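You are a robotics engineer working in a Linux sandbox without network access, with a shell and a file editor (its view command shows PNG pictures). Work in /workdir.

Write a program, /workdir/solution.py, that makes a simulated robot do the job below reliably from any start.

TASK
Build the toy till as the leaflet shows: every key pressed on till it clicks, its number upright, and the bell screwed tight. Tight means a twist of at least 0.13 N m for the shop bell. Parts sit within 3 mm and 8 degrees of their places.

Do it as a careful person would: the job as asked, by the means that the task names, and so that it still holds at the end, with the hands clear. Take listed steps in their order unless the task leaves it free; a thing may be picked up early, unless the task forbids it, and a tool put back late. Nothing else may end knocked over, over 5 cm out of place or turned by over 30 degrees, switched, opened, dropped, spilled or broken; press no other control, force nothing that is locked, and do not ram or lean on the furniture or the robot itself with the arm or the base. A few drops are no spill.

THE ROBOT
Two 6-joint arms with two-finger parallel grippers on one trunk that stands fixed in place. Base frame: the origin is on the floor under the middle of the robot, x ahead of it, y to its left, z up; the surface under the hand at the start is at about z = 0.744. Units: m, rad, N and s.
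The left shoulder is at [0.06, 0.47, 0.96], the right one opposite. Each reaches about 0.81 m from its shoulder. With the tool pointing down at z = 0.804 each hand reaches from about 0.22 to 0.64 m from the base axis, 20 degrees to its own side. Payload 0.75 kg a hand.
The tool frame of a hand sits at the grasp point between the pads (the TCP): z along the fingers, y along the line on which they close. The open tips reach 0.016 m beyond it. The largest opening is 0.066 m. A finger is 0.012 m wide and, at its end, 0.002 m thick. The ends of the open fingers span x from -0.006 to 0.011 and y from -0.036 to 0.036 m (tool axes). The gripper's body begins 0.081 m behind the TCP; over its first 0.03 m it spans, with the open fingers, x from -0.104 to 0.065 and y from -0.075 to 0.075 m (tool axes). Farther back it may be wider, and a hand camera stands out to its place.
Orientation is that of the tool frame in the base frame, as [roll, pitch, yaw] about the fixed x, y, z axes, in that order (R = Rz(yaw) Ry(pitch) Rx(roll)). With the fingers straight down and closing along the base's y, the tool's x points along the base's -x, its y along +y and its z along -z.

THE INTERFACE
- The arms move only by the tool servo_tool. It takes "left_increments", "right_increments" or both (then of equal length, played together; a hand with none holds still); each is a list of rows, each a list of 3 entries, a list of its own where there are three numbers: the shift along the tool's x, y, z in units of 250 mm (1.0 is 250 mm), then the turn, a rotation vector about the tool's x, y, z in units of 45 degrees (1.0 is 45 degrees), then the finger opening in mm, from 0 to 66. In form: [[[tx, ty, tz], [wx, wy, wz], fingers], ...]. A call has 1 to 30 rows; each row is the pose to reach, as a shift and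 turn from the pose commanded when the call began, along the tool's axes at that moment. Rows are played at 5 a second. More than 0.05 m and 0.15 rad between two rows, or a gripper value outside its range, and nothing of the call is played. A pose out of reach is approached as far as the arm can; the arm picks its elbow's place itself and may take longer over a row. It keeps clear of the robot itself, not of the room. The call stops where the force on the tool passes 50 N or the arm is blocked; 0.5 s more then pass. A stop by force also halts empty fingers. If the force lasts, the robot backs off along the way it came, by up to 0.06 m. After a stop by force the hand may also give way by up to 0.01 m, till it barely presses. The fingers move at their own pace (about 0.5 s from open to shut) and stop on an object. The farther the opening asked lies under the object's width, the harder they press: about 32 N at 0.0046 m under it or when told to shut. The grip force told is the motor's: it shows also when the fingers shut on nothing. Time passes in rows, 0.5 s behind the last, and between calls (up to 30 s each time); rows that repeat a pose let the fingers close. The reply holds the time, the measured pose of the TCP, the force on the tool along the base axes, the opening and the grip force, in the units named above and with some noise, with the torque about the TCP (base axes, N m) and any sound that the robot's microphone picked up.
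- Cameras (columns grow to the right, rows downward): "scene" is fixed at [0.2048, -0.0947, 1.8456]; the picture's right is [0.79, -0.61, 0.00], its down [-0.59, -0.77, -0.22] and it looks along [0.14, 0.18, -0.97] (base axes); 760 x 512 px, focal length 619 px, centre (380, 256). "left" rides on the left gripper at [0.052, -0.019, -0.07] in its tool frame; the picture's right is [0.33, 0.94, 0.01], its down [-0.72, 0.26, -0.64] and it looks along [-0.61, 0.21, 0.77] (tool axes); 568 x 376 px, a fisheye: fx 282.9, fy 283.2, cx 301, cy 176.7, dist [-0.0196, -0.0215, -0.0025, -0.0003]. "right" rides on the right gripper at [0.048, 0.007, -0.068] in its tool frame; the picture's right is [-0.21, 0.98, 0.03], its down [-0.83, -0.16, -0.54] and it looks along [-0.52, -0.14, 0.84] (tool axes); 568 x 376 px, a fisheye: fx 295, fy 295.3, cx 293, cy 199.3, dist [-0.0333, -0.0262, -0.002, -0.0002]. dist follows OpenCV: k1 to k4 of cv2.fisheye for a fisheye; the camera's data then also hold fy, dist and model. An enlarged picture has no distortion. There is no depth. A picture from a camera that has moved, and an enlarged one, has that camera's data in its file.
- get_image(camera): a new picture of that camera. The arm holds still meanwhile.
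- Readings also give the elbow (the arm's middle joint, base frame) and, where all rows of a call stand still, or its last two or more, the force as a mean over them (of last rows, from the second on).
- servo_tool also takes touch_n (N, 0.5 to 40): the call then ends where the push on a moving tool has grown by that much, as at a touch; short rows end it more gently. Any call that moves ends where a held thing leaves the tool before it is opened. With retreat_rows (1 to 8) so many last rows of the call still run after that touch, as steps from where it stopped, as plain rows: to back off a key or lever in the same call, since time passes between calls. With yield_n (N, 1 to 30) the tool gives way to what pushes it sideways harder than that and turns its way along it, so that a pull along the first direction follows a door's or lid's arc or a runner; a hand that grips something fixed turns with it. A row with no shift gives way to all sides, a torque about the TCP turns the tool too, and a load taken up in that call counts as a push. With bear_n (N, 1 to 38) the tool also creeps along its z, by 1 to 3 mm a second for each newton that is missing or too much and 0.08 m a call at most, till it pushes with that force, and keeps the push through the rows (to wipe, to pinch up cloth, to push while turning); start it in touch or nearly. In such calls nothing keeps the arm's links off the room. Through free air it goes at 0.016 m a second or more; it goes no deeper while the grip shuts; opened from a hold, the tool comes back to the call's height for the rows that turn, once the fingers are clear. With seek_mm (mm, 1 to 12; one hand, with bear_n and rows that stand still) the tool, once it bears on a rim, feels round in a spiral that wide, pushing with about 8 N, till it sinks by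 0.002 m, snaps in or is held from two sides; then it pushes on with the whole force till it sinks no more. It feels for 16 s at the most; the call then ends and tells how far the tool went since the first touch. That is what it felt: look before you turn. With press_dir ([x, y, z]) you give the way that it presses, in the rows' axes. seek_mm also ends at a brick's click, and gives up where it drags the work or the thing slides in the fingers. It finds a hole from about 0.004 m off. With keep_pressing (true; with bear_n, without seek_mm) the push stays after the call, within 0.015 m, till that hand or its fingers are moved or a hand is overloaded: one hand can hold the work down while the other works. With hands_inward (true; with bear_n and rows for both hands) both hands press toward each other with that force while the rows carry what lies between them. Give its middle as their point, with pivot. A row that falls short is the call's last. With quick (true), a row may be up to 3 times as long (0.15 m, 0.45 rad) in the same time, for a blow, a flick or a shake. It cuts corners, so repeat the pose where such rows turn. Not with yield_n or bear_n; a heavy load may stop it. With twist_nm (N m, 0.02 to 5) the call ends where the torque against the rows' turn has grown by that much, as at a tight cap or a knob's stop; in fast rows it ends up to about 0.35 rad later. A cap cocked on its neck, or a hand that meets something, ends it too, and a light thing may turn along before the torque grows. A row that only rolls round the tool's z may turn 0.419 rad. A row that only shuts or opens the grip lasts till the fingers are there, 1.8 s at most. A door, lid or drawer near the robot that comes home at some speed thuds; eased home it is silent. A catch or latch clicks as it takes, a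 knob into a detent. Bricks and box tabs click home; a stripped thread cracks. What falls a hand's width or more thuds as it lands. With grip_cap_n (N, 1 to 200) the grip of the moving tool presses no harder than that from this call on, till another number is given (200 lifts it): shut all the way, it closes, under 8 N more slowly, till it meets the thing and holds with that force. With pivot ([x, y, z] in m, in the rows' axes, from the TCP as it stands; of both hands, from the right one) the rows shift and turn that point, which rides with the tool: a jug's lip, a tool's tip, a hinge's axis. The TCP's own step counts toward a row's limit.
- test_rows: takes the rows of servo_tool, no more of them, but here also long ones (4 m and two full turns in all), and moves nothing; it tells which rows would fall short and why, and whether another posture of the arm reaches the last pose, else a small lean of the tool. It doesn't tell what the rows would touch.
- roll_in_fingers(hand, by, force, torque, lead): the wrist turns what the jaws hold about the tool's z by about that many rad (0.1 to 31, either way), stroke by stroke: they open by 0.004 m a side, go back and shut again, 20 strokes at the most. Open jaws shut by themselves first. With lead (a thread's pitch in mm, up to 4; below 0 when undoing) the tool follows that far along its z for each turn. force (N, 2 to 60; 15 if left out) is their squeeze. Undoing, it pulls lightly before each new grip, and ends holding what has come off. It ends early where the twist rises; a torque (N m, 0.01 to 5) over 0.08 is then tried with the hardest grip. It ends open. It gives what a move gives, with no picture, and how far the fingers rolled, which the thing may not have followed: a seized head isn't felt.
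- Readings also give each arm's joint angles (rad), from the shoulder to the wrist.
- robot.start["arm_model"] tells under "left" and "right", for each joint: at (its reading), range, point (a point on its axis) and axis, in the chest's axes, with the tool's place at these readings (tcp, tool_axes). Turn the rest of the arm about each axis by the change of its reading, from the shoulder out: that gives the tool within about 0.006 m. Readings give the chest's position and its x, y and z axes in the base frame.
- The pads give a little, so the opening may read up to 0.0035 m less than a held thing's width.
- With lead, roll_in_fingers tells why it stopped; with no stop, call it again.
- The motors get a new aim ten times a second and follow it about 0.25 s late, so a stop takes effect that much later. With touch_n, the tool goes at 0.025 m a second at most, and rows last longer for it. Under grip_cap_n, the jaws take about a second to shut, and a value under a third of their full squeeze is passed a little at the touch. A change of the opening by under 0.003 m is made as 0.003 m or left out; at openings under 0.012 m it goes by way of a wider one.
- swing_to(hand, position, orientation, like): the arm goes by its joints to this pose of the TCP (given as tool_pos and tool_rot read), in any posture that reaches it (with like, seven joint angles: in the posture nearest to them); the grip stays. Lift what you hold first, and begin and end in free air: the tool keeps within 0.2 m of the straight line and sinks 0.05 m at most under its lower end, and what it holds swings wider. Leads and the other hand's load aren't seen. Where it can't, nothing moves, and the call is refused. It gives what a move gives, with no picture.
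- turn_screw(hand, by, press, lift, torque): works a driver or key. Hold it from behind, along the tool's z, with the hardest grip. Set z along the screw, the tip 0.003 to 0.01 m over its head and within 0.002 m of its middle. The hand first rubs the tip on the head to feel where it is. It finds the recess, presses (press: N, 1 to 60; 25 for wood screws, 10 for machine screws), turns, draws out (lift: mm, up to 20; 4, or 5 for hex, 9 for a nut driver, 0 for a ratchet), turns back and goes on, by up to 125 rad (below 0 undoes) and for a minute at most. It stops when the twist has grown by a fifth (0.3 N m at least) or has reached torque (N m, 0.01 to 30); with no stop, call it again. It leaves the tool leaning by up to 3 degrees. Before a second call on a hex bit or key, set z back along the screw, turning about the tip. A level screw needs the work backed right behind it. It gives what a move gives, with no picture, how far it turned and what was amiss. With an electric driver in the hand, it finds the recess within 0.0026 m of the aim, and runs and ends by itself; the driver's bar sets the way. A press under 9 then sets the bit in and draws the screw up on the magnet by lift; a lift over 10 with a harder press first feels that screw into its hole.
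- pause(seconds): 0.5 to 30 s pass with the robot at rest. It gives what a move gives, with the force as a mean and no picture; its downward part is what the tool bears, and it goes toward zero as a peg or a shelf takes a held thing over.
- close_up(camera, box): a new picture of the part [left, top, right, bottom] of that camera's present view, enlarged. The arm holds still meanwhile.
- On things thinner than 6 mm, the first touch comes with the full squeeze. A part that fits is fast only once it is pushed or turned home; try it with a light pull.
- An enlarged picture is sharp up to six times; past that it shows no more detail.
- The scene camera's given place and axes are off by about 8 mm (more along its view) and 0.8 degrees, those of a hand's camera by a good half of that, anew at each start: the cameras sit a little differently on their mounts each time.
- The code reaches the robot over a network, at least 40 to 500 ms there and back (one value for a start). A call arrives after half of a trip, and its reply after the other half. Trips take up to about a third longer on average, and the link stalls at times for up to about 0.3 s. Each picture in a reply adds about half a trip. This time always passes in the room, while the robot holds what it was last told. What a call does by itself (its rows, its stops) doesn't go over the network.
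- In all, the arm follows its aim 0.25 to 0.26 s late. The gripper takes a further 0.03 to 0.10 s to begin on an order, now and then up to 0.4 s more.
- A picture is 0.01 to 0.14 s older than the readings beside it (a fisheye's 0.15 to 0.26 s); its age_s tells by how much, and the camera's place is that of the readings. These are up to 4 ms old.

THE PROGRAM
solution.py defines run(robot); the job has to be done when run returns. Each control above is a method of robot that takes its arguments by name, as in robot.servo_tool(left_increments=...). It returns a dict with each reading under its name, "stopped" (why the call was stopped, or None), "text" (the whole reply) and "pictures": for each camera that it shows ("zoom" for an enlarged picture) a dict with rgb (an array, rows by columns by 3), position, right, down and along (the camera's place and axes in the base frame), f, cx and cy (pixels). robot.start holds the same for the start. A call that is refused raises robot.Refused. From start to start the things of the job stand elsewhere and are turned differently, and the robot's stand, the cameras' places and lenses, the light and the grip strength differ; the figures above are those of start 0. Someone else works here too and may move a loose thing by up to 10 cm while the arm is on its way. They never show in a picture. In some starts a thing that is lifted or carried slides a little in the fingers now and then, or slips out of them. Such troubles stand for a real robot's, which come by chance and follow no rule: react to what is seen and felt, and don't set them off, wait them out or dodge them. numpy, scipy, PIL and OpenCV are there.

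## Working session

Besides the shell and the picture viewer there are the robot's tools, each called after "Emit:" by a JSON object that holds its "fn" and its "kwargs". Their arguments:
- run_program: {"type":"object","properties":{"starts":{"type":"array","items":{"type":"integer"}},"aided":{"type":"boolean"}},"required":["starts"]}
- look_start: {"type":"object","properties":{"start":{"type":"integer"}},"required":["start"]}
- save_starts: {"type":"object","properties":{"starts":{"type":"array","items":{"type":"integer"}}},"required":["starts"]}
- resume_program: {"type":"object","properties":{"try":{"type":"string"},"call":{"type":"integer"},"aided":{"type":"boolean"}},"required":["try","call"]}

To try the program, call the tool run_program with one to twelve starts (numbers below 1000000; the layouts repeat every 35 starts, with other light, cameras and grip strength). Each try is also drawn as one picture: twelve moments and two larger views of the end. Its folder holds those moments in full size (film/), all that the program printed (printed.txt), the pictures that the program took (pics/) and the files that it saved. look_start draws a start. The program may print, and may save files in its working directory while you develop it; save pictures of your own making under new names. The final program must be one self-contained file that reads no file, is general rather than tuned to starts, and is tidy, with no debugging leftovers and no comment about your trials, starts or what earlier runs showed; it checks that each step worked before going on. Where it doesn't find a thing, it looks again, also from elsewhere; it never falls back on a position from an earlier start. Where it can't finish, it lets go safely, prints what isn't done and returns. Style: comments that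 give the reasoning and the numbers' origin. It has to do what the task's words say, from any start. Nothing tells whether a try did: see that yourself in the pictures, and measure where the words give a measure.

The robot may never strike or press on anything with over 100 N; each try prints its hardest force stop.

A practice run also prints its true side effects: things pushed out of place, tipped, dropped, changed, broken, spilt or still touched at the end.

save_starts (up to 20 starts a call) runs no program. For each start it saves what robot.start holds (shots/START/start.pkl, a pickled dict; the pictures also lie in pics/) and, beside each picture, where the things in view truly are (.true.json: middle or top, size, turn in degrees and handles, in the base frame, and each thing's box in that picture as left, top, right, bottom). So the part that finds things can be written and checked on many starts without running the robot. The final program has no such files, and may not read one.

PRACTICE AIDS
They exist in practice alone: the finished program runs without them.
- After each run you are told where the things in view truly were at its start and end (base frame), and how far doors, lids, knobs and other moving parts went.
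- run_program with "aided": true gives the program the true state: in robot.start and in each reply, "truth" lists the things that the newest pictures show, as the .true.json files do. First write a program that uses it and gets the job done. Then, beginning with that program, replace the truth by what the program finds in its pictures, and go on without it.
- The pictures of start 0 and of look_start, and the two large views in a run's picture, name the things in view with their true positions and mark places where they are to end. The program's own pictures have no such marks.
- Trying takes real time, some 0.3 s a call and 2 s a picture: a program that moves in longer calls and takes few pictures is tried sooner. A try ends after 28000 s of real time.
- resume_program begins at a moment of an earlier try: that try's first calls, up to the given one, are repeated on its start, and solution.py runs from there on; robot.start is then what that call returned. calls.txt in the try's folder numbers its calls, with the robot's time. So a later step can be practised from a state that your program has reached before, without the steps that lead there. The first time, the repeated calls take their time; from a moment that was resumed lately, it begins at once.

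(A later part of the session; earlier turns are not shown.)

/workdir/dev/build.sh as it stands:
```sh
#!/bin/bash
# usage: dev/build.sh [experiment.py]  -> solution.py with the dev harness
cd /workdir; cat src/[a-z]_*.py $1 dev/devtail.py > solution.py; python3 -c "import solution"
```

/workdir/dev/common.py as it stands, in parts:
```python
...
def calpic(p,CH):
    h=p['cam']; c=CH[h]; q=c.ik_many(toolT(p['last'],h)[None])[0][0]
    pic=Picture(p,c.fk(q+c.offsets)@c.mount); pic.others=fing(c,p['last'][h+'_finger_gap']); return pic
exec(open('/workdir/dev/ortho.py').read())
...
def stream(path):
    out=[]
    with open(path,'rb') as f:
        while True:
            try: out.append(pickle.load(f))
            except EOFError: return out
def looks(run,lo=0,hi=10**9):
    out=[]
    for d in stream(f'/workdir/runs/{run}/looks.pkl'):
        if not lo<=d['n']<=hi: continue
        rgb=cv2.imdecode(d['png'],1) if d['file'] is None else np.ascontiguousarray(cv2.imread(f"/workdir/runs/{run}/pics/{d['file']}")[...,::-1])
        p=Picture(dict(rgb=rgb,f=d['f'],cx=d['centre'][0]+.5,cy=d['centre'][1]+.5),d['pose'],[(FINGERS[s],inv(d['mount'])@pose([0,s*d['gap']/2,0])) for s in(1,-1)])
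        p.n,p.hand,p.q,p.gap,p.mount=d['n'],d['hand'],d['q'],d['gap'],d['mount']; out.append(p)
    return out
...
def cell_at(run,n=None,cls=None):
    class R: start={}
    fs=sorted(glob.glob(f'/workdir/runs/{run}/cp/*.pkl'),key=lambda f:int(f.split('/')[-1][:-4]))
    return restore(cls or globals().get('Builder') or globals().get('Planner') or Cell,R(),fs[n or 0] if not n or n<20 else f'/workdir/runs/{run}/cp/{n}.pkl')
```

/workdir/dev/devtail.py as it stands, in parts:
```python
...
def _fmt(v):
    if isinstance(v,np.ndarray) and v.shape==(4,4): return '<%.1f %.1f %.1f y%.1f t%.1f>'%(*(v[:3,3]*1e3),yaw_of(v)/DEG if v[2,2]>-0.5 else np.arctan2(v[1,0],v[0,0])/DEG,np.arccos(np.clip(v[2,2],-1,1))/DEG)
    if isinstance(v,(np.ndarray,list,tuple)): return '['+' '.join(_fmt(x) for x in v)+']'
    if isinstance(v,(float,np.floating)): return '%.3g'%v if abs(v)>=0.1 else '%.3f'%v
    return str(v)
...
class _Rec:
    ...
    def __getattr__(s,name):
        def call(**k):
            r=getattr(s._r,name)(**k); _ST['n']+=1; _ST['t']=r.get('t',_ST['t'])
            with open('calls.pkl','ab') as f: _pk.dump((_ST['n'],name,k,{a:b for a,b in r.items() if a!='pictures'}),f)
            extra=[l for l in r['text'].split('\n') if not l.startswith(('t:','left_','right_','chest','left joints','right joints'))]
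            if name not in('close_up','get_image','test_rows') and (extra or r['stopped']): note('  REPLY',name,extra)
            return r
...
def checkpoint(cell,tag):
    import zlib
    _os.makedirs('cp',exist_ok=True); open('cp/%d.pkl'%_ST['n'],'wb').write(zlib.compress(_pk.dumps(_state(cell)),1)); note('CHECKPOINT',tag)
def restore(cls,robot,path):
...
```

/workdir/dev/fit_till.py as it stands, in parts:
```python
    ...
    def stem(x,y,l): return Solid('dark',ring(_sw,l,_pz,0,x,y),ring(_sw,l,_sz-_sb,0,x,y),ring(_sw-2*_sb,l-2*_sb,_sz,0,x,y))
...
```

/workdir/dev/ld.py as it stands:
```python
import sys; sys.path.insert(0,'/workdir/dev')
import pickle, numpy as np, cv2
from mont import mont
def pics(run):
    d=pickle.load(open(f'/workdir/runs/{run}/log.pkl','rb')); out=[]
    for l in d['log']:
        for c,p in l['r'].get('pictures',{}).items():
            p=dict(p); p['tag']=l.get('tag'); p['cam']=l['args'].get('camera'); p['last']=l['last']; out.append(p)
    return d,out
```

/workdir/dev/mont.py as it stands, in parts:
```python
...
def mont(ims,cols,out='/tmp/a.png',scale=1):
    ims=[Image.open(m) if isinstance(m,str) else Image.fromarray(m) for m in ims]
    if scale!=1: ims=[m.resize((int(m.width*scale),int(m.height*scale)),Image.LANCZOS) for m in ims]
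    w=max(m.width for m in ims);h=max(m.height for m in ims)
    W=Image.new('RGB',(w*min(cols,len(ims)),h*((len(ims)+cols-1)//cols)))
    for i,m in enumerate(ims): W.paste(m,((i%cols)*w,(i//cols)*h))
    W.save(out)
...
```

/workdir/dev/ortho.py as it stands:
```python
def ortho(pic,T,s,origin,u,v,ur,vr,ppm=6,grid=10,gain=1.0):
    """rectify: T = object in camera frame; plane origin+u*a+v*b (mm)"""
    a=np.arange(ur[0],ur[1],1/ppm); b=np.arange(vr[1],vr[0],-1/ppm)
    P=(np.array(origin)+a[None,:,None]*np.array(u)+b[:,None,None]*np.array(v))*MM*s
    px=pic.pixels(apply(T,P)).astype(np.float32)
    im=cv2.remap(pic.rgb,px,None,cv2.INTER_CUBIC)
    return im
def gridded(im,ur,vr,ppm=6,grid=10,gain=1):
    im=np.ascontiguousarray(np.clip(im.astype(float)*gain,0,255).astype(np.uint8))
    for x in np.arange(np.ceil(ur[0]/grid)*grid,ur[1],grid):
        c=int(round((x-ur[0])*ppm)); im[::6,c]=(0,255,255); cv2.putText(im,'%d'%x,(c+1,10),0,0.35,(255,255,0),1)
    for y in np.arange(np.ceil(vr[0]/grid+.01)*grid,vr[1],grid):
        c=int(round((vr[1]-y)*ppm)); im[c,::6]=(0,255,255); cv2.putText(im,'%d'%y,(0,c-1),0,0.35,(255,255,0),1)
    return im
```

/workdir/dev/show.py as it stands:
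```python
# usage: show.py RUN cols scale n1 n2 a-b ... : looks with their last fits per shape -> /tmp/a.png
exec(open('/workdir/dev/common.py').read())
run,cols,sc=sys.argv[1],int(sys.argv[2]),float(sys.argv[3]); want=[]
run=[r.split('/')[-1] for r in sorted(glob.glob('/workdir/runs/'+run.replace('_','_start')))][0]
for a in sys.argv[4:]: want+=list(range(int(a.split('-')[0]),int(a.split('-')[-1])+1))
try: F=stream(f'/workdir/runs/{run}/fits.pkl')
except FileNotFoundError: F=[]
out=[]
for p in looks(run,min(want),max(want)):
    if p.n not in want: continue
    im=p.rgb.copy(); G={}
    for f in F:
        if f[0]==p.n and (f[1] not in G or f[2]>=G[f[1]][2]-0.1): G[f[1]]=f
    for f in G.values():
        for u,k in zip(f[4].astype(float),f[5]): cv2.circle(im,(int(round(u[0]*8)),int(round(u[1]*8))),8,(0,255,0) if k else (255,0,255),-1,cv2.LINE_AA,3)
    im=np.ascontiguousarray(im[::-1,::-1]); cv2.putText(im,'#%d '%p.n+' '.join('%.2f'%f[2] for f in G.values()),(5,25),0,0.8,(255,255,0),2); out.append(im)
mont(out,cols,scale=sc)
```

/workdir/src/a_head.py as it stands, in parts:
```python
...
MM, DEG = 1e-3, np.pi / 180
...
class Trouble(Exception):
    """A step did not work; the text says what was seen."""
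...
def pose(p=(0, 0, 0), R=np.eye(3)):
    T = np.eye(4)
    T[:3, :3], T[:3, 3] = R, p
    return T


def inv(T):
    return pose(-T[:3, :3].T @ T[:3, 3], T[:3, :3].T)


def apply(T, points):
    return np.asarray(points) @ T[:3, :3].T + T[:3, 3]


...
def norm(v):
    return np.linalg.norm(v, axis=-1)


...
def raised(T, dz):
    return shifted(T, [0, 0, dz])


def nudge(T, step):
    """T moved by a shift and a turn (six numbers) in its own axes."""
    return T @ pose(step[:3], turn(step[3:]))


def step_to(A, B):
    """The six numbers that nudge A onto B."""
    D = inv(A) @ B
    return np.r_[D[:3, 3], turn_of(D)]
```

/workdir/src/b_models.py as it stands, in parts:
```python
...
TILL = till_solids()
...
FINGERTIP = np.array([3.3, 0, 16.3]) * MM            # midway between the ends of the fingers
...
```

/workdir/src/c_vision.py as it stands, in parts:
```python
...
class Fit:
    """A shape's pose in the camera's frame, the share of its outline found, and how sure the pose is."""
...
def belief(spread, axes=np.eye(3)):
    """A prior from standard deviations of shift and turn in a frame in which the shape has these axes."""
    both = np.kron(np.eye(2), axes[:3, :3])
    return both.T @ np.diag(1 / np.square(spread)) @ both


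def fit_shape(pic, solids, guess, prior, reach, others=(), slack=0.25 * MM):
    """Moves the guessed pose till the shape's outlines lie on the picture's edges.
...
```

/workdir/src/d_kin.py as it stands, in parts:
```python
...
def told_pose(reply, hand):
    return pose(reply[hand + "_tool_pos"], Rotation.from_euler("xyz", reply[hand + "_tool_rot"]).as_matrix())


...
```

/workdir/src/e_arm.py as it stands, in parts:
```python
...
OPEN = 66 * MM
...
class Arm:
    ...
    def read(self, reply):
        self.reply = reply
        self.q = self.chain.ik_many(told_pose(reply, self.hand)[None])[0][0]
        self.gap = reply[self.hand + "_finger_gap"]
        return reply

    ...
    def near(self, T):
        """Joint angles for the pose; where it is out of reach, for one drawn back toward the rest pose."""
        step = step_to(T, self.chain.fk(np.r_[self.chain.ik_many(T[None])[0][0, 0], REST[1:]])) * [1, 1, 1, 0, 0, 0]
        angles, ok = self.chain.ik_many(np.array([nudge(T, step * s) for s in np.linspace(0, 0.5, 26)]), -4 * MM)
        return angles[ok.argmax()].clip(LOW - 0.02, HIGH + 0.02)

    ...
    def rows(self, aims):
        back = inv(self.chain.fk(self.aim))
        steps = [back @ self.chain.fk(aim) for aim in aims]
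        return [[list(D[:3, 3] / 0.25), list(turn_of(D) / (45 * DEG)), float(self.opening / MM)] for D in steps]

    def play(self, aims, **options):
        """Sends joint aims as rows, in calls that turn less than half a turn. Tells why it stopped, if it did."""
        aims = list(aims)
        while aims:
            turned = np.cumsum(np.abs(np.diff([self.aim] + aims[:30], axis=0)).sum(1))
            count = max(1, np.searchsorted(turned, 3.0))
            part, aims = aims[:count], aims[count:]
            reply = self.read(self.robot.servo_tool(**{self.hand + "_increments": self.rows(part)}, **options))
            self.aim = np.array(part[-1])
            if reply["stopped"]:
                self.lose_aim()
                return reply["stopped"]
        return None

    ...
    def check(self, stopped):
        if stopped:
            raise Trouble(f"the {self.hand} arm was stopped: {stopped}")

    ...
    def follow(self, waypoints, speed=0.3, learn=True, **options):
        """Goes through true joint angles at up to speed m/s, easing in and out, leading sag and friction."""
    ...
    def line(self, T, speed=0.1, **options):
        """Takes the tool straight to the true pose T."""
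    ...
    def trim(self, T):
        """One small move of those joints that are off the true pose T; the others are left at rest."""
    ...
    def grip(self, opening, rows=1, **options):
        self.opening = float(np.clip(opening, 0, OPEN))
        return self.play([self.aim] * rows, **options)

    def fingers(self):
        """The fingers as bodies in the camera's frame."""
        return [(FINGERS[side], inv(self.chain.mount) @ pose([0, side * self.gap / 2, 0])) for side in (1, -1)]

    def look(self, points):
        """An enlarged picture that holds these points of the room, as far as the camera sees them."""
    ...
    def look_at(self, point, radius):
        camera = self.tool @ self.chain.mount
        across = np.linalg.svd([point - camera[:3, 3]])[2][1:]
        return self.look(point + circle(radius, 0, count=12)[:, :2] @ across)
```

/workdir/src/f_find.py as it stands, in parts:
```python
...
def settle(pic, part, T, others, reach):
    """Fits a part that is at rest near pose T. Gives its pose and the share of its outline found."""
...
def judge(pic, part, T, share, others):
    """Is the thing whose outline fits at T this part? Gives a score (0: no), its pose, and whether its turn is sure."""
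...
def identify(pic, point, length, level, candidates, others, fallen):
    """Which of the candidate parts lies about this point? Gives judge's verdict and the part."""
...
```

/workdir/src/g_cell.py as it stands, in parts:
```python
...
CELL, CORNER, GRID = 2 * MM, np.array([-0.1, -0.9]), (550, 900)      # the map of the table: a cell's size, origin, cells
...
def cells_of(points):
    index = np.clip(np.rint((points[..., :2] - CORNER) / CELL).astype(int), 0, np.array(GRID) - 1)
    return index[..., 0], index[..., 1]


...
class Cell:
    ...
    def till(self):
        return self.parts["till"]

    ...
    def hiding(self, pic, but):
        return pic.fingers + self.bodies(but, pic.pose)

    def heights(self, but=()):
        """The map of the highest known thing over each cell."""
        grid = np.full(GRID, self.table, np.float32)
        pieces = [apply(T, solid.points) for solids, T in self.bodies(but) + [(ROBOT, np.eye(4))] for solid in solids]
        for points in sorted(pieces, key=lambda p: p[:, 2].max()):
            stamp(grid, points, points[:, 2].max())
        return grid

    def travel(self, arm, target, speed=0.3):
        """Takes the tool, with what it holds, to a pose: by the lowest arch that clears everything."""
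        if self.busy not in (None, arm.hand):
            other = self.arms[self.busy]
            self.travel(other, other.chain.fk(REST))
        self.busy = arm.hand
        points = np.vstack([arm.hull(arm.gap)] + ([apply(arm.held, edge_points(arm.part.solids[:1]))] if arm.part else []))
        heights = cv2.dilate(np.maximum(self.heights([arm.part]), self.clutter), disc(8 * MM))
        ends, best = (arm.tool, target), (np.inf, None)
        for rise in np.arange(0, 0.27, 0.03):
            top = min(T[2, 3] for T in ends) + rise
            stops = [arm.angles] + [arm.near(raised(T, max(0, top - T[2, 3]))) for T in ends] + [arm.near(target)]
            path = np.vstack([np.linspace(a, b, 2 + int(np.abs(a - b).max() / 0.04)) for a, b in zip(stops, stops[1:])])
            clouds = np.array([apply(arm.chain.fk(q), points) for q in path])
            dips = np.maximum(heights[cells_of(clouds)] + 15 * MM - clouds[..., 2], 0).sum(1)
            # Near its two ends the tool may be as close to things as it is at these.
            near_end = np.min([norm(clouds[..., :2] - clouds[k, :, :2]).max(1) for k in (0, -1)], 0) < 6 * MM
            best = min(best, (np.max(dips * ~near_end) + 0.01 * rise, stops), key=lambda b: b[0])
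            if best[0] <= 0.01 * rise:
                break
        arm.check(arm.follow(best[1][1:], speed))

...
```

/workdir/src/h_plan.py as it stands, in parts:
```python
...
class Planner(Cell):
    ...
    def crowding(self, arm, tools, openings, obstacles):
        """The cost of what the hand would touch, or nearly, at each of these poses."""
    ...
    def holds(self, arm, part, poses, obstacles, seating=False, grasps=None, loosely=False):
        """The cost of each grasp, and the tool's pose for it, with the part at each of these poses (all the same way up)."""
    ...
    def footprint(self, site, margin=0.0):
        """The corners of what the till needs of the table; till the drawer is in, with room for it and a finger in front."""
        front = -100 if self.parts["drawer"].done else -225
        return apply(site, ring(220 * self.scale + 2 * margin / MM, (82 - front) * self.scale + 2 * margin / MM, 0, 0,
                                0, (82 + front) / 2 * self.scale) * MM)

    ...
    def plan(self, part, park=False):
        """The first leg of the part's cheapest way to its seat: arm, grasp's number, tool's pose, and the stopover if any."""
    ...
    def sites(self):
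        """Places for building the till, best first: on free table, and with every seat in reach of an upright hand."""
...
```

```bash
cd /workdir && cat >> dev/common.py <<'E'
def mapimg(c):
    im=np.zeros(GRID+(3,),np.uint8); im[c.floor]=(90,90,90); im[c.clutter>c.table+MM]=(150,100,40)
    h=c.heights(); im[h>c.table+MM]=(60,120,220)
    if getattr(c,'site',None) is not None: cv2.polylines(im,[cv2.convexHull(np.int32(np.stack(cells_of(c.footprint(c.site))[::-1],-1)))],True,(255,255,0))
    im=np.ascontiguousarray(im[::-1,::-1])
    for p in c.parts.values():
        if p.pose is not None: i,j=cells_of(p.pose[:3,3]); cv2.putText(im,p.name[:3],(int(GRID[1]-j-3),int(GRID[0]-i+3)),0,0.35,(255,255,255))
    return im[60:430,130:770]
E
cat > /tmp/t.py <<'E'
exec(open('/workdir/dev/common.py').read())
def note(*a): print(*[_fmt(v) for v in a])
M=[]
for r in ('010_start44','010_start30'):
    c=cell_at(r); t=time.time(); c.site=c.sites()[0]; M.append(mapimg(c))
    fp=np.float32(c.footprint(np.eye(4),0.012)); lo,hi=fp.min(0)[:2],fp.max(0)[:2]
    for p in list(c.parts.values())[1:]:
        at=(inv(c.site)@p.pose)[:2,3]
        if norm(at-at.clip(lo,hi))<p.radius: t=time.time(); p.pose=c.plan(p,True)[3]
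    c.till.pose=c.site;  M.append(mapimg(c))
    for p in list(c.parts.values())[1:]:
        for k in range(4):
            t=time.time()
            try: so=c.plan(p)[3]
            except Trouble as e: print(e); break
            if so is None: break
            p.pose=so
        p.pose=c.till.pose@p.place; p.done=True
mont(M,2,scale=1)
E
OMP_NUM_THREADS=1 python3 /tmp/t.py
```

```text
site <420.0 20.0 747.3 y-165.0 t0.0> 11.6
plan drawer left 0.075 2.72 <492.8 212.3 783.3 y-134.8 t179.3> <604.0 276.0 747.3 y180.0 t0.0>
plan 9 left 0.045 2.91 <343.7 57.0 767.0 y110.6 t179.9> <420.0 484.0 754.8 y-30.0 t0.0>
plan 5 left 0.037 2.9 <318.8 211.2 767.3 y153.1 t172.5> <316.0 284.0 754.8 y-30.0 t0.0>
plan 6 left 0.015 2.67 <415.6 189.1 767.2 y135.1 t179.9> <452.0 324.0 754.8 y150.0 t0.0>
plan 3 left 0.193 3.09 <372.9 -25.4 767.5 y119.5 t172.5> <356.0 396.0 754.8 y180.0 t0.0>
plan 0 left 0.031 2.61 <335.3 117.2 767.8 y81.9 t179.9> <428.0 396.0 754.8 y-90.0 t0.0>
plan total left 0.081 2.95 <422.1 141.1 764.4 y160.4 t172.8> <340.0 476.0 754.8 y90.0 t0.0>
plan drawer left 0.045 0.62 <558.0 330.4 782.7 y180.0 t180.0> None
plan bell right 0.017 0.454 <398.8 -159.0 768.5 y-139.5 t179.9> None
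plan 7 left 0.116 1.76 <379.0 317.5 765.7 y139.4 t165.1> None
plan 8 left 0.188 1.02 <572.2 420.4 766.9 y75.8 t172.4> None
plan 9 left 0.134 1.22 <420.8 485.4 767.9 y-120.0 t172.5> None
plan 4 left 0.057 0.87 <531.1 439.7 768.0 y-153.2 t172.5> None
plan 5 left 0.163 1.24 <317.7 286.9 767.6 y-120.0 t180.0> None
plan 6 left 0.012 0.901 <454.9 322.3 767.6 y150.0 t180.0> None
plan 1 left 0.159 0.919 <295.7 346.9 766.9 y94.3 t172.5> None
plan 2 left 0.122 0.857 <391.9 279.9 768.2 y-104.3 t179.8> None
plan 3 left 0.106 0.527 <359.3 396.0 767.6 y180.0 t180.0> None
plan 0 left 0.066 0.533 <428.0 392.7 767.6 y90.0 t180.0> None
plan total left 0.171 0.698 <343.3 476.0 767.6 y180.0 t180.0> None
plan brown right 0.049 0.734 <457.0 -279.5 783.5 y-77.5 t179.8> None
plan silver right 0.057 0.583 <467.1 -324.6 785.6 y-77.5 t179.6> None
plan gold right 0.048 0.522 <446.6 -232.4 787.7 y-76.6 t179.3> None
plan roll right 0.076 0.558 <554.7 -502.1 774.2 y95.4 t180.0> None
plan post right 1.59 6.42 <693.8 -174.2 788.9 y-5.1 t134.8> <364.0 -228.0 780.5 y60.0 t0.0>
plan post right 0.2 1.28 <364.5 -228.3 794.3 y150.0 t165.0> None
plan display right 0.266 1.34 <379.7 -335.2 780.8 y-69.0 t165.1> None
site <360.0 -40.0 748.6 y-165.0 t0.0> 9.6
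plan 7 left 0.028 3.17 <348.9 130.5 768.2 y86.5 t179.9> <420.0 500.0 755.7 y-150.0 t0.0>
plan 5 left 0.039 2.89 <272.2 171.3 767.3 y126.1 t172.6> <284.0 220.0 755.7 y150.0 t0.0>
plan 2 left 0.049 2.79 <237.0 146.7 767.5 y119.0 t172.0> <260.0 188.0 755.7 y60.0 t0.0>
plan 3 left 0.020 2.74 <278.8 112.9 769.3 y112.5 t179.9> <356.0 324.0 755.7 y-60.0 t0.0>
plan total left 0.064 2.97 <424.3 107.8 764.6 y95.5 t179.8> <500.0 132.0 755.7 y30.0 t0.0>
plan roll right 0.102 2.66 <277.8 -17.8 774.5 y-31.0 t179.8> <444.0 -292.0 763.7 y60.0 t0.0>
plan drawer left 0.090 0.388 <535.6 226.7 783.6 y91.0 t179.5> None
plan bell right 0.066 0.414 <363.8 -301.0 770.5 y145.8 t179.9> None
plan 7 left 0.257 1.55 <419.9 500.1 769.1 y120.0 t165.0> None
plan 8 left 0.935 4.48 <675.3 169.1 766.9 y142.4 t150.0> None
plan 9 left 0.275 1.46 <348.1 243.7 768.1 y19.7 t172.5> None
plan 4 right 0.31 1.34 <227.3 -188.5 767.1 y5.3 t172.7> None
plan 5 left 0.058 1.03 <286.9 218.4 768.7 y150.0 t180.0> None
plan 6 left 0.84 4.6 <626.1 167.0 763.9 y-60.7 t157.4> <388.0 260.0 755.7 y150.0 t0.0>
plan 6 left 0.016 0.985 <390.9 258.3 768.7 y150.0 t180.0> None
plan 1 left 0.354 3.96 <627.0 345.5 768.1 y154.8 t157.4> <380.0 156.0 755.7 y120.0 t0.0>
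plan 1 left 0.017 0.727 <381.6 153.1 768.7 y120.0 t180.0> None
plan 2 left 0.077 0.848 <258.4 185.1 768.7 y60.0 t180.0> None
plan 3 left 0.067 1.06 <357.6 321.1 768.7 y120.0 t180.0> None
plan 0 left 0.037 0.502 <414.3 380.3 768.0 y-157.2 t179.9> None
plan total left 0.109 0.794 <500.8 130.6 769.0 y120.0 t172.5> None
plan brown right 4.07 4.49 <288.2 -288.6 783.4 y-99.3 t172.5> None
plan silver right 0.261 0.673 <296.5 -238.9 783.1 y-99.0 t157.5> None
plan gold right 0.194 0.614 <280.8 -334.4 787.3 y-99.4 t179.8> None
plan roll right 0.017 0.476 <445.7 -289.1 773.3 y-120.0 t180.0> None
plan post right 0.012 0.304 <464.6 -394.9 794.1 y160.0 t179.6> None
plan display right 0.243 0.526 <447.0 -486.2 781.1 y-50.6 t179.9> None
```

View /tmp/a.png

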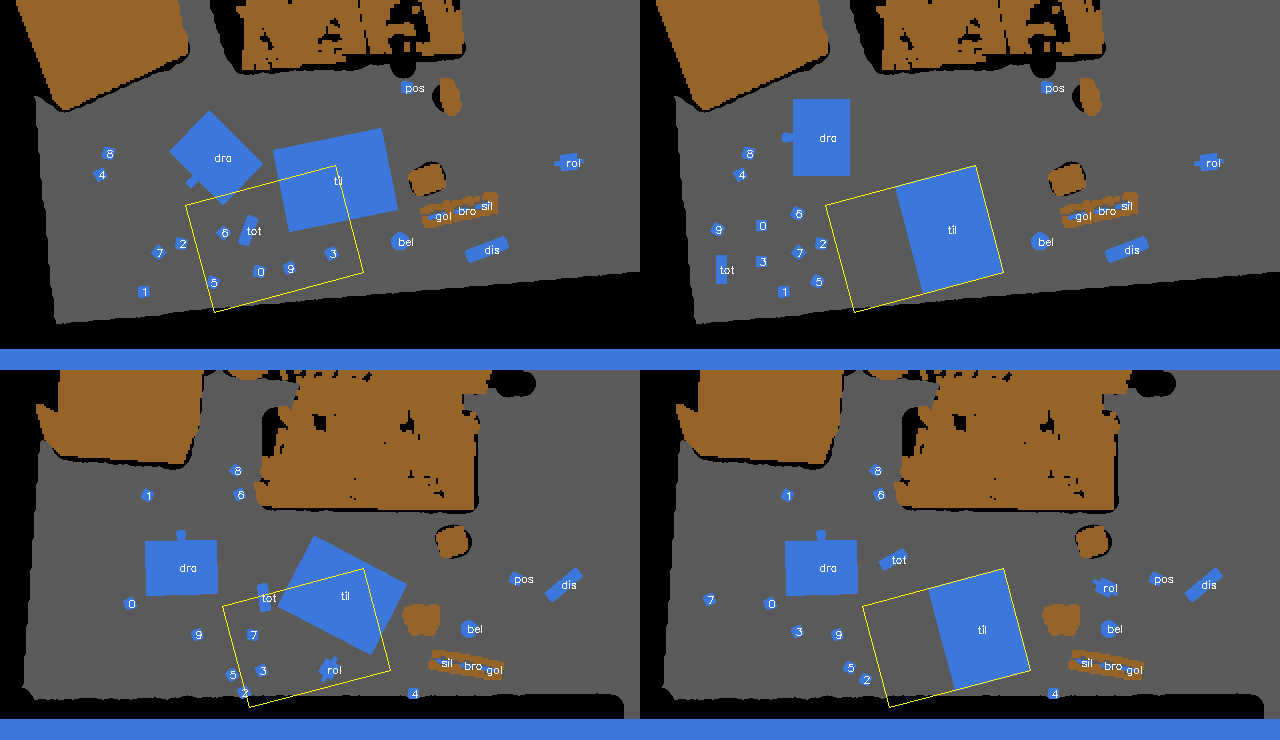

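```bash
cd /workdir && cat > src/i_hand.py <<'E'


# ---------------------------------------------------------------- taking and setting down

HOVER = 0.05                                         # over a grasp; the post's top is 36 mm over the fingertips


class Handler(Planner):
    """Takes parts up and sets them down, looking before and after."""

    def see_again(self, arm, part):
        """Looks whether a part still lies as it did, within a few mm, and notes how it lies now."""
        was, middle = part.pose, apply(part.pose, part.middle)
        pic = arm.look_at(middle, part.radius + 0.02)
        others = self.hiding(pic, [part])
        score, T, sure = judge(pic, part, *settle(pic, part, was, others, 8 * MM), others)
        if score == 0:
            score, T, sure, _ = identify(pic, middle, 2 * part.radius + 0.03, self.table, [part], others, True)
        note("see_again", part.name, score, sure, T if T is None else step_to(was, T) * 1e3)
        part.pose, part.score, part.sure = T if score else None, score, sure
        return score > 0 and np.all(np.abs(step_to(was, T)) < [6 * MM] * 3 + [0.15] * 3)

    def see_till(self, arm, reach=8 * MM):
        """Measures the till, with what is on it, from where the hand is. Tells whether it was seen."""
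        till = self.till
        pic = arm.look(apply(till.pose, TILL[0].points * self.scale * 1.15))
        T, share = settle(pic, till, till.pose, self.hiding(pic, [till]) + self.in_hand(arm, pic), reach)
        note("see_till", share, step_to(till.pose, T) * 1e3)
        if share > 0.6:
            self.put_till(T)
        return share > 0.6

    def put_till(self, T):
        for part in self.parts.values():
            if part.done:
                part.pose = T @ inv(self.till.pose) @ part.pose
        self.till.pose = T

    @staticmethod
    def in_hand(arm, pic):
        return [(arm.part.solids, inv(arm.chain.mount) @ arm.held)] if arm.part else []

    def see_held(self, arm):
        """Measures how the part sits in the fingers. Between the pads it can only slide and swivel."""
        part, back = arm.part, inv(arm.chain.mount)
        pic = arm.look(apply(arm.tool @ arm.held, part.middle + (part.points - part.middle) * (1 + 0.012 / part.radius)))
        fit = Fit(back @ arm.held)
        for reach, slack in ((6 * MM, 0.6 * MM), (MM, 0.2 * MM)):
            prior = belief([4 * MM, 0.7 * MM, 3 * MM, 0.02, 0.12, 0.02], arm.held)
            fit = fit_shape(pic, part.solids, fit.T, prior, reach, pic.fingers, slack)
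        note("see_held", part.name, fit.share, arm.gap * 1e3, step_to(np.eye(4), arm.chain.mount @ fit.T @ inv(arm.held)) * 1e3)
        if fit.share > 0.55:
            arm.held = arm.chain.mount @ fit.T
        return fit.share > 0.55

    def steer(self, arm, T, within, tries=3):
        """Trims the tool's pose till the fingertips are within so much of where T has them; up and down counts half."""
        for k in range(tries):
            miss = apply(T, FINGERTIP) - apply(arm.tool, FINGERTIP)
            if norm(miss * [1, 1, 0.5]) < within:
                break
            arm.check(arm.trim(T))
        note("steer", k, (apply(T, FINGERTIP) - apply(arm.tool, FINGERTIP)) * 1e3)

    def lower(self, arm, T, speed=0.1):
        """Down to a pose, with a halt over it that shows how far the arm is off."""
        arm.check(arm.line(raised(T, 6 * MM), speed))
        self.steer(arm, raised(T, 4 * MM), 1.5 * MM)
        arm.check(arm.line(T, 0.02))
        self.steer(arm, T, 0.9 * MM)

    def take(self, arm, part, width, tool):
        """From the hover over a part: down, grip, and up again."""
        others = self.obstacles(part)[:1]
        ways = width + 2 * LEEWAY * np.array([2.4, 2, 1.5, 1])
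        arm.grip(ways[np.argmin(self.crowding(arm, np.array([tool] * 4), ways + 4 * MM, others) * [1, 1, 1, 0] > 0)])
        self.lower(arm, tool)
        arm.check(arm.grip(0, 2))
        note("grip", part.name, arm.gap * 1e3, width * 1e3, arm.reply[arm.hand + "_grip_force"])
        if abs(arm.gap - width) > 4.5 * MM:
            raise Trouble(f"the fingers shut to {arm.gap / MM:.1f} mm on the {part}")
        grasps = (part.twins[:, None] @ part.grasps).reshape(-1, 4, 4)
        found = inv(part.pose) @ arm.tool
        grasp = grasps[np.argmin(np.sum((grasps - found) ** 2 * [1, 1, 1, 1e3], (1, 2)))]
        arm.part, arm.held, part.pose = part, inv(nudge(grasp, step_to(grasp, found) * [1, 0, 1, 0, 1, 0])), None
        arm.check(arm.follow([arm.near(raised(arm.tool, dz)) for dz in (0.01, 0.02, 0.03, 0.045)], 0.08, part is not self.till))

    def let_go(self, arm, T, leeway=LEEWAY):
        """Opens the fingers a little, with the part at rest at pose T, and draws the hand up."""
        arm.part.pose, arm.part = T, None
        arm.grip(arm.gap + 2 * leeway + MM, 2)
        arm.check(arm.follow([arm.near(raised(arm.tool, dz)) for dz in (0.01, 0.02, 0.03, HOVER)], 0.1))

    def set_down(self, arm, T):
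        self.travel(arm, raised(T @ inv(arm.held), 0.03))
        self.see_held(arm)
        self.lower(arm, T @ inv(arm.held))
        self.let_go(arm, T)

    def fetch(self, part, park=False):
        """Gets the part into a hand that can seat it; or, to park it, onto free table."""
        for _ in range(8):
            arm, width, tool, stopover = self.plan(part, park)
            grasp, arm.opening = inv(part.pose) @ tool, OPEN
            self.travel(arm, raised(tool, HOVER))
            if self.see_again(arm, part):
                self.take(arm, part, width, part.pose @ grasp)
                self.see_held(arm)
                if stopover is None:
                    return arm
                self.set_down(arm, stopover)
                if park:
                    return arm
        raise Trouble(f"the {part} could not be taken")

    def in_the_way(self, part):
        corners = self.footprint(np.eye(4), 0.01)
        corners[:, 1] = corners[:, 1].clip(-0.1 if part.name == "drawer" else -1)
        outline_ = apply(inv(self.site) @ part.pose, part.points)
        return cv2.intersectConvexConvex(*(cv2.convexHull(np.float32(p[:, :2] / MM)) for p in (corners, outline_)))[0] > 0

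    def till_move(self, sites):
        """The arm, grasp and site by which the till is best carried to one of these sites."""
        till, obstacles, best = self.till, self.obstacles(self.till), []
        off_centre = 60 * norm(apply(np.eye(4), till.grasps[:, :3, 3] + till.grasps[:, :3, :3] @ FINGERTIP)[:, :2]
                               * (1 - np.abs(till.grasps[:, :2, 1])))
        for arm in self.arms.values():
            cost = self.holds(arm, till, np.array([till.pose, *sites]), obstacles)[0]
            cost = cost[0] + cost[1:] + off_centre + 0.15 * np.arange(len(sites))[:, None]
            site, grasp = np.unravel_index(cost.argmin(), cost.shape)
            best.append((cost.min(), arm, grasp, sites[site]))
        note("till_move", [(b[0], till.grasps[b[2]], b[3]) for b in best])
        return min(best, key=lambda b: b[0])

    def bring_till(self):
        """Clears a site that both hands reach, and carries the till there by a key's stem."""
        till = self.till
        self.site = self.till_move(self.sites())[3]
        for part in sorted(list(self.parts.values())[1:], key=lambda p: -p.pose[1, 3]):
            if self.in_the_way(part):
                self.fetch(part, park=True)
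        checkpoint(self, "parked")
        _, arm, k, _ = self.till_move([self.site])
        grasp, arm.opening = till.grasps[k], OPEN
        self.travel(arm, raised(till.pose @ grasp, HOVER))
        if not self.see_till(arm):
            raise Trouble("the till is not where it was")
        unturned = pose(self.site[:3, 3], till.pose[:3, :3])
        self.take(arm, till, till.widths[k], till.pose @ grasp)
        for T in (unturned, self.site):
            self.travel(arm, raised(T @ grasp, 0.075), 0.08)
        arm.check(arm.line(self.site @ grasp, 0.04, learn=False))
        self.let_go(arm, self.site)
        self.see_till(arm, 0.02)
E
python3 - <<'E'
import re
p='/workdir/src/g_cell.py'; s=open(p).read()
s=s.replace("arm.check(arm.follow(best[1][1:], speed))","arm.check(arm.follow(best[1][1:], speed, arm.part is not self.till))")
open(p,'w').write(s)
E
cat > /tmp/x.py <<'E'


def run(robot):
    s=_os.getcwd().split('start')[-1]
    c = restore(Handler, robot, {'44':'/workdir/runs/010_start44/cp/138.pkl','30':'/workdir/runs/010_start30/cp/148.pkl'}[s])
    c.bring_till()
    checkpoint(c,'till')
E
sed -i "s/cls or globals().get('Builder') or/cls or globals().get('Builder') or globals().get('Handler') or/" dev/common.py
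dev/build.sh /tmp/x.py; tail -3 runs/010_start44/calls.txt | cut -c1-200
```

```text
136 118.5 s close_up
137 120.5 s servo_tool
138 120.6 s close_up
```

Emit:
{"fn": "resume_program", "kwargs": {"try": "010_start44", "call": 138}}

```text
start 44: the program ran to its end; ended at 231 s after 79 calls; force stops 1, the hardest at 50 N; side effects: none; picture: runs/011_start44/film.png
truly, at the start (base frame, m): till body middle [0.515, -0.024, 0.787], turned -77.0 degrees; cash insert middle [0.552, 0.22, 0.764], turned -134.0 degrees; display post middle [0.704, -0.167, 0.781], turned -95.0 degrees; price display middle [0.382, -0.33, 0.767], turned -68.0 degrees; paper roll middle [0.56, -0.491, 0.763], turned -84.0 degrees; gold play coin middle [0.448, -0.229, 0.768], turned 103.0 degrees; silver play coin middle [0.47, -0.321, 0.766], turned 103.0 degrees; brown play coin middle [0.459, -0.276, 0.764], turned 103.0 degrees; number five key middle [0.308, 0.22, 0.755], turned -26.0 degrees; number seven key middle [0.368, 0.328, 0.755], turned 50.0 degrees; number two key middle [0.385, 0.282, 0.755], turned -103.0 degrees; number nine key middle [0.338, 0.066, 0.755], turned -158.0 degrees; number one key middle [0.291, 0.357, 0.755], turned 6.0 degrees; number zero key middle [0.331, 0.127, 0.755], turned 173.0 degrees; number eight key middle [0.566, 0.43, 0.755], turned 167.0 degrees; number three key middle [0.369, -0.017, 0.755], turned -149.0 degrees
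truly, at the end (base frame, m): till body middle [0.413, -0.035, 0.787], turned -89.0 degrees; cash insert middle [0.552, 0.22, 0.764], turned -134.0 degrees; display post middle [0.704, -0.167, 0.781], turned -95.0 degrees; price display middle [0.382, -0.33, 0.767], turned -68.0 degrees; paper roll middle [0.56, -0.491, 0.763], turned -84.0 degrees; gold play coin middle [0.448, -0.229, 0.768], turned 103.0 degrees; silver play coin middle [0.47, -0.321, 0.766], turned 103.0 degrees; brown play coin middle [0.459, -0.276, 0.764], turned 103.0 degrees; number five key middle [0.308, 0.22, 0.755], turned -26.0 degrees; number seven key middle [0.368, 0.328, 0.755], turned 50.0 degrees; number two key middle [0.385, 0.282, 0.755], turned -103.0 degrees; number nine key middle [0.375, 0.114, 0.755], turned -89.0 degrees; number one key middle [0.291, 0.357, 0.755], turned 6.0 degrees; number zero key middle [0.331, 0.127, 0.755], turned 173.0 degrees; number eight key middle [0.566, 0.43, 0.755], turned 167.0 degrees; number three key middle [0.364, -0.231, 0.755], turned -149.0 degrees
real 89 s, cpu 3 s
```

```bash
cd /workdir && cut -c1-260 runs/011_start44/notes.txt | grep -v judge
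```

```text
#138 0s site <420.0 20.0 747.3 y-165.0 t0.0> 11.6
#138 0s till_move [[2.07 <-14.1 -22.2 68.9 y180.0 t157.5> <420.0 -40.0 747.3 y-90.0 t0.0>] [1.09 <26.2 -4.4 69.0 y-90.0 t165.0> <420.0 -40.0 747.3 y-90.0 t0.0>]]
#138 0s plan 9 left 0.045 3.12 <343.7 57.0 767.0 y110.6 t179.9> <380.0 108.0 754.8 y-90.0 t0.0>
#143 128s see_again 9 0.932 True [-0.675 0.85 -1.1 -2.37 9.55 8.65]
#145 132s steer 0 [0.137 -0.205 -0.419]
#146 133s steer 0 [-0.139 0.418 -0.163]
#147 134s grip 9 20.4 21.1 33
#149 136s see_held 9 1 20.4 [0.872 0.323 -1.16 13.4 24.2 -7.56]
#151 138s see_held 9 1 20.4 [0.086 0.037 -0.117 1.04 1.65 0.4]
#154 143s steer 2 [0.184 -0.003 -0.141]
#156 146s steer 1 [-0.19 -0.464 -0.328]
#158 149s plan 3 right 0.121 2.72 <375.0 -22.4 767.2 y-150.5 t180.0> <364.0 -236.0 754.8 y-150.0 t0.0>
#163 156s see_again 3 0.95 True [-1.68 -1.06 0.019 -1.45 1.24 12.6]
#166 161s steer 1 [0.768 1.1 0.584]
#169 165s steer 2 [0.472 -0.414 -0.089]
#170 166s grip 3 20.4 21.1 33.4
#172 168s see_held 3 0.992 20.4 [-0.698 -0.288 -0.020 0.189 -0.846 -0.097]
#174 170s see_held 3 1 20.4 [0.060 0.118 -0.155 3.82 0.206 -1.87]
#176 174s steer 1 [-0.333 -0.191 -0.283]
#177 175s steer 0 [0.215 0.326 -0.663]
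#179 178s plan bell right 0.017 2.76 <398.8 -159.0 768.5 y-139.5 t179.9> <388.0 -188.0 754.3 y0.0 t0.0>
#181 181s see_again bell 1 True [0.182 0.25 0.488 -0.818 -0.003 52.1]
#185 186s steer 2 [0.183 -1.39 0.97]
#186 188s steer 0 [-0.030 0.515 0.071]
#187 189s grip bell 32.8 34.2 32.7
#189 191s see_held bell 0.854 32.8 [-3.91 -0.761 -5.36 -18.1 193 2.25]
#191 193s see_held bell 0.716 32.8 [0.305 0.347 1.42 3.52 -186 0.521]
#195 199s steer 2 [-1.4 -1.26 -2.46]
#199 204s steer 2 [-2.76 -2.11 -2.23]
#200 205s   REPLY servo_tool [stops so far: 1, the hardest at 50 N stopped in row 1 (right hand): the force on the tool passed its limit at 50 N (the readings are from after the stop); the commanded pose is now the measured one]
#201 207s   REPLY servo_tool [stops so far: 1, the hardest at 50 N]
#201 207s CHECKPOINT parked
#201 207s till_move [[1.62 <-14.1 -22.2 68.9 y180.0 t157.5> <420.0 -40.0 747.3 y-90.0 t0.0>] [0.644 <26.2 -4.4 69.0 y-90.0 t165.0> <420.0 -40.0 747.3 y-90.0 t0.0>]]
#202 209s   REPLY servo_tool [stops so far: 1, the hardest at 50 N]
#203 209s see_till 0.977 [0.058 0.309 -0.025 0.592 -0.741 -1.89]
#204 210s   REPLY servo_tool [stops so far: 1, the hardest at 50 N]
#205 212s   REPLY servo_tool [stops so far: 1, the hardest at 50 N]
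#206 213s   REPLY servo_tool [stops so far: 1, the hardest at 50 N]
#207 215s   REPLY servo_tool [stops so far: 1, the hardest at 50 N]
#207 215s steer 2 [-0.094 -0.102 -0.143]
#208 216s   REPLY servo_tool [stops so far: 1, the hardest at 50 N]
#209 218s   REPLY servo_tool [stops so far: 1, the hardest at 50 N]
#209 218s steer 1 [-0.532 -0.507 0.467]
#210 219s   REPLY servo_tool [stops so far: 1, the hardest at 50 N]
#210 219s grip till 8.8 8.81 33
#211 221s   REPLY servo_tool [stops so far: 1, the hardest at 50 N]
#212 223s   REPLY servo_tool [stops so far: 1, the hardest at 50 N]
#213 225s   REPLY servo_tool [stops so far: 1, the hardest at 50 N]
#214 228s   REPLY servo_tool [stops so far: 1, the hardest at 50 N]
#215 229s   REPLY servo_tool [stops so far: 1, the hardest at 50 N]
#216 231s   REPLY servo_tool [stops so far: 1, the hardest at 50 N]
#217 231s see_till 0.968 [1.26 -3.63 -0.136 1.34 -1.55 6.41]
#217 231s CHECKPOINT till
```

View /workdir/runs/011_start44/film.png

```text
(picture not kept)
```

```bash
cd /workdir && sed -i "s/('t:','left_','right_','chest','left joints','right joints')/('t:','left_','right_','chest','left joints','right joints','stops so far'))]/; s/'stops so far'))\])\]/'stops so far'))]/" dev/devtail.py && grep -n "stops so far" dev/devtail.py
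cat > dev/forces.py <<'E'
# usage: forces.py RUN lo hi : per call pose, gap, force
exec(open('/workdir/dev/common.py').read())
run=sys.argv[1].replace('_','_start'); lo,hi=int(sys.argv[2]),int(sys.argv[3])
for n,name,k,r in stream(f'/workdir/runs/{run}/calls.pkl'):
    if lo<=n<=hi and name not in('close_up',):
        h=k.get('hand') or ('left' if 'left_increments' in k else 'right'); T=told_pose(r,h); rows=k.get(h+'_increments')
        print(n,name[:5],h[0],'%.0fs'%r['t'],_fmt(T),'cmd',(T[:3,:3]@rows[-1][0]*250 if rows else ''),'F',np.array(r[h+'_contact_force']),'T',np.round(r[h+'_wrist_torque'],2).tolist(),'gap %.1f'%(r[h+'_finger_gap']*1e3))
E
OMP_NUM_THREADS=1 python3 dev/forces.py 011_44 180 201; OMP_NUM_THREADS=1 python3 dev/show.py 011_44 3 0.75 143 149 172 181 189 191
```

```text
18:            extra=[l for l in r['text'].split('\n') if not l.startswith(('t:','left_','right_','chest','left joints','right joints','stops so far'))]
180 servo r 181s <397.4 -150.4 818.9 y-130.8 t178.5> cmd [11.3 79.9 -8.1] F [-6.  -6.   0.4] T [0.1, -0.02, -0.06] gap 66.0
182 servo r 182s <397.3 -150.5 818.6 y-130.7 t178.5> cmd [0. 0. 0.] F [-6.4 -5.8  1.1] T [-0.02, -0.01, -0.05] gap 58.0
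183 servo r 184s <396.0 -150.1 775.4 y-128.0 t178.5> cmd [ -5.8  -3.1 -47.5] F [1.5 1.4 2.2] T [-0.05, 0.08, -0.07] gap 58.0
184 servo r 185s <394.8 -150.2 770.5 y-127.6 t178.6> cmd [ 3.4  2.9 -1.2] F [-4.4 -6.2  1. ] T [0.07, -0.05, 0.02] gap 58.0
185 servo r 186s <396.0 -148.0 771.3 y-127.8 t178.5> cmd [ 5.2 -1.3 10. ] F [ 4.   3.5 -3.1] T [-0.03, 0.04, 0.02] gap 58.0
186 servo r 188s <396.2 -149.7 768.2 y-127.7 t178.2> cmd [ -4.4  -5.2 -14.4] F [-1.2 -1.1  2.3] T [0.11, -0.06, 0.05] gap 58.0
187 servo r 189s <396.1 -150.0 768.0 y-127.7 t178.2> cmd [0. 0. 0.] F [-0.9 -1.4  1.8] T [0.07, -0.08, 0.1] gap 32.8
188 servo r 191s <395.2 -150.7 810.6 y-127.9 t178.4> cmd [ 3.8  6.5 57.3] F [-0.6 -0.4 -4.9] T [0.08, -0.11, -0.02] gap 32.8
190 servo r 193s <385.4 -177.2 790.1 y-140.8 t168.1> cmd [-16.3 -26.7 -31.4] F [ 5.   5.2 -4.2] T [-0.06, 0.08, 0.02] gap 32.8
192 servo r 195s <385.7 -178.1 768.4 y-141.1 t177.8> cmd [ -2.9  -2.2 -29. ] F [-6.4 -4.2  3.6] T [0.03, -0.04, -0.03] gap 32.8
193 servo r 196s <387.2 -177.2 768.2 y-141.1 t177.4> cmd [-3.3 -0.9 -4.5] F [-1.7 -1.4  7.9] T [-0.03, 0.29, 0.01] gap 32.8
194 servo r 197s <387.3 -177.4 768.1 y-141.5 t177.6> cmd [-2.5 -4.3 -4.2] F [1.6 0.7 9.6] T [0.01, 0.21, 0.01] gap 32.8
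195 servo r 199s <387.3 -177.3 768.1 y-141.3 t177.5> cmd [-1.1  4.  -0.6] F [-1.5 -3.1 12.4] T [0.17, 0.22, 0.0] gap 32.8
196 servo r 200s <388.0 -176.6 768.0 y-140.9 t177.2> cmd [ 1.8 -0.7  0.3] F [-1.4 -2.7 12.9] T [-0.02, 0.28, 0.05] gap 32.8
197 servo r 202s <388.2 -176.6 767.7 y-141.1 t177.3> cmd [-1.3 -3.6 -6.7] F [-4.6 -4.4 19.2] T [-0.01, 0.02, 0.07] gap 32.8
198 servo r 203s <388.6 -176.5 764.2 y-141.0 t177.3> cmd [-3.3 -0.7 -6.1] F [-1.9 -0.6 21.7] T [-0.05, 0.24, 0.09] gap 32.8
199 servo r 204s <388.5 -176.4 763.9 y-140.7 t177.3> cmd [-4.3 -1.  -2.6] F [-0.8 -1.7 20.4] T [-0.03, 0.06, -0.04] gap 32.8
200 servo r 205s <389.3 -178.4 762.8 y-141.2 t177.5> cmd [0. 0. 0.] F [1.6 0.5 1.6] T [-0.04, 0.2, -0.02] gap 39.2
201 servo r 207s <388.9 -180.0 809.8 y-141.1 t177.7> cmd [ 4.   3.8 57.4] F [-0.4 -0.6 -5. ] T [0.04, -0.06, -0.02] gap 43.2
```

View /tmp/a.png

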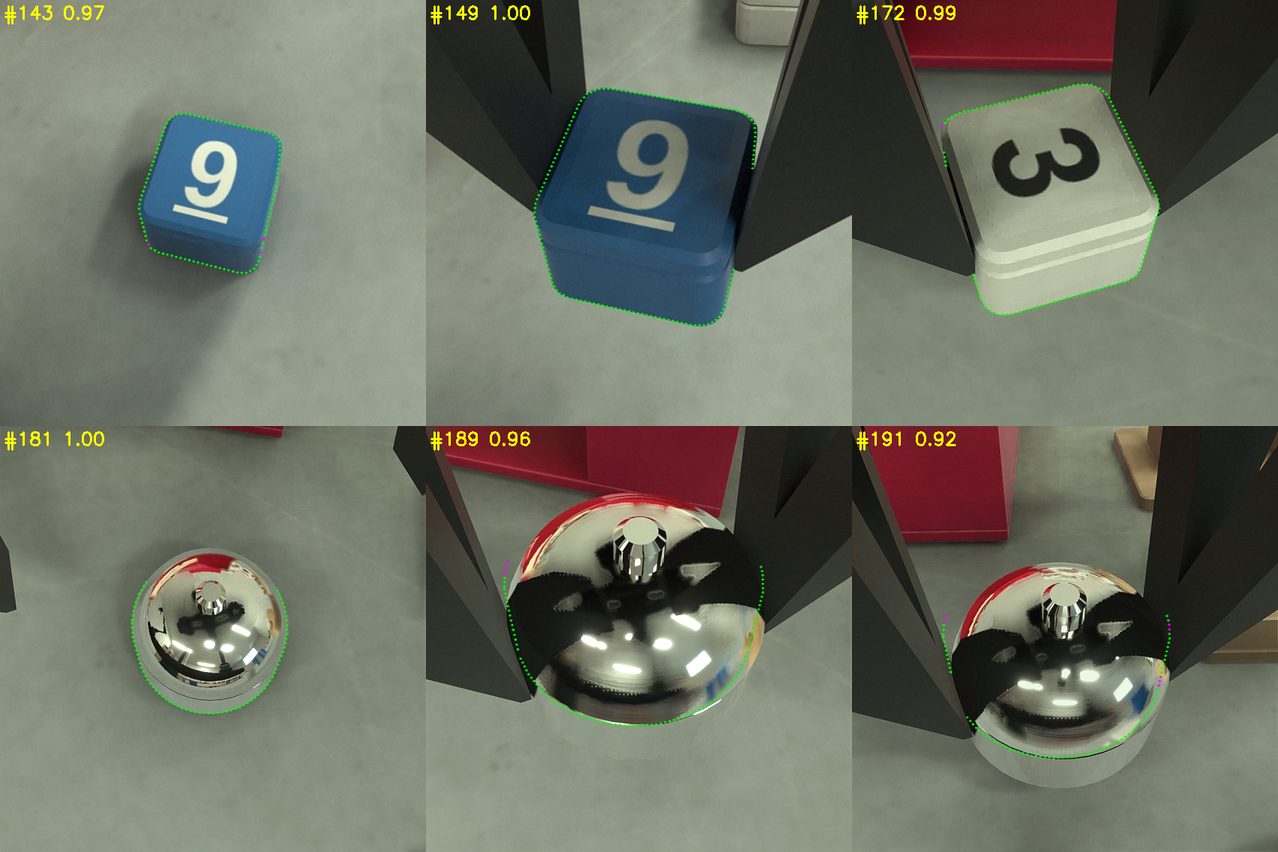

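```bash
cd /workdir && cat dev/ba.py | head -40; cat > /tmp/t.py <<'E'
exec(open('/workdir/dev/common.py').read())
L={p.n:p for p in looks('011_start44')}
mont([np.ascontiguousarray(cv2.resize(L[181].rgb[::-1,::-1][140:410,140:410],(640,640),interpolation=cv2.INTER_CUBIC)),np.ascontiguousarray(cv2.resize(L[191].rgb[::-1,::-1][150:510,100:460],(640,640),interpolation=cv2.INTER_CUBIC))],2,scale=1)
E
OMP_NUM_THREADS=1 python3 /tmp/t.py
```

```text
# bundle adjustment of a parametric model over many fits
from scipy.optimize import nnls
def draw(pic,fit,solids=None,scale=1,flip=True):
    im=pic.rgb.copy()
    if fit.found is not None:
        pts,n,o,f,g=fit.found
        for u,k in zip(pic.pixels(apply(fit.T,pts)),g): cv2.circle(im,(int(round(u[0]*8)),int(round(u[1]*8))),8,(0,255,0) if k else (255,0,255),-1,cv2.LINE_AA,3)
    if flip: im=np.ascontiguousarray(im[::-1,::-1])
    cv2.putText(im,'%.2f'%fit.share,(5,25),0,0.9,(255,255,0),2)
    return im
def bundle(make,par,free,obs,sig=3.0,slack=0.25e-3):
    """obs: (pic, fit, scale). one Gauss-Newton step with poses eliminated"""
    H=np.eye(len(free))/sig**2; g=np.zeros(len(free)); rs=[]
    for pic,fit,s,*ex in obs:
        S=make(par,*ex); dS=[]
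        for k in free:
            p=dict(par); p[k]+=0.01; dS.append([(a.points-b.points)/0.01 for a,b in zip(make(p,*ex),S)])
        pts,n,o,f,good=fit.found
        seen=apply(fit.T,pts); miss=np.sum((f-pic.pixels(seen))*n,1)
        fine=max(slack*pic.f/np.median(seen[:,2]),0.7)
        w=np.exp(-0.5*(miss/(1.5*fine))**2)*good/fine**2/4
        sl=np.c_[n,-np.sum(n*seen[:,:2],1)/seen[:,2]]*pic.f/seen[:,2:]@fit.T[:3,:3]
        J=np.c_[sl,np.cross(pts,sl)]; A=np.zeros((len(pts),len(free)))
        for k in set(o):
            m=o==k; V=S[k].points*s; px=pic.pixels(apply(fit.T,V))
            a=cv2.convexHull(px.astype(np.float32),returnPoints=False)[:,0]; b=np.roll(a,-1)
            e=V[b]-V[a]; t=np.clip(np.einsum('ijk,jk->ij',pts[m][:,None]-V[a],e)/(np.sum(e*e,1)+1e-15),0,1)
            j=norm(pts[m][:,None]-V[a]-t[...,None]*e).argmin(1); t=t[np.arange(len(j)),j][:,None]
            for c,d in enumerate(dS): A[m,c]=np.sum(sl[m]*(d[k][a[j]]*(1-t)+d[k][b[j]]*t),1)*s
        Hp=np.linalg.inv((J*w[:,None]).T@J+getattr(fit,'prior',np.eye(6)*1e-3)); B=(A*w[:,None]).T@J
        H+=(A*w[:,None]).T@A-B@Hp@B.T; g+=(A*w[:,None]).T@miss-B@Hp@((J*w[:,None]).T@miss+(fit.prior@step_to(fit.T,fit.guess) if hasattr(fit,'prior') else 0)); rs+=list(miss[good])
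    d=np.linalg.solve(H,g); sd=np.sqrt(np.diag(np.linalg.inv(H)))
    par=dict(par)
    for k,v in zip(free,d): par[k]+=np.clip(v,-1.5,1.5)
    return par,dict(zip(free,sd)),np.std(rs)
def camT(p): return pose(p['position'],Rotation.from_matrix(np.c_[p['right'],p['down'],p['along']]).as_matrix())
def toolT(r,h): return pose(r[h+'_tool_pos'],Rotation.from_euler('xyz',r[h+'_tool_rot']).as_matrix())
```

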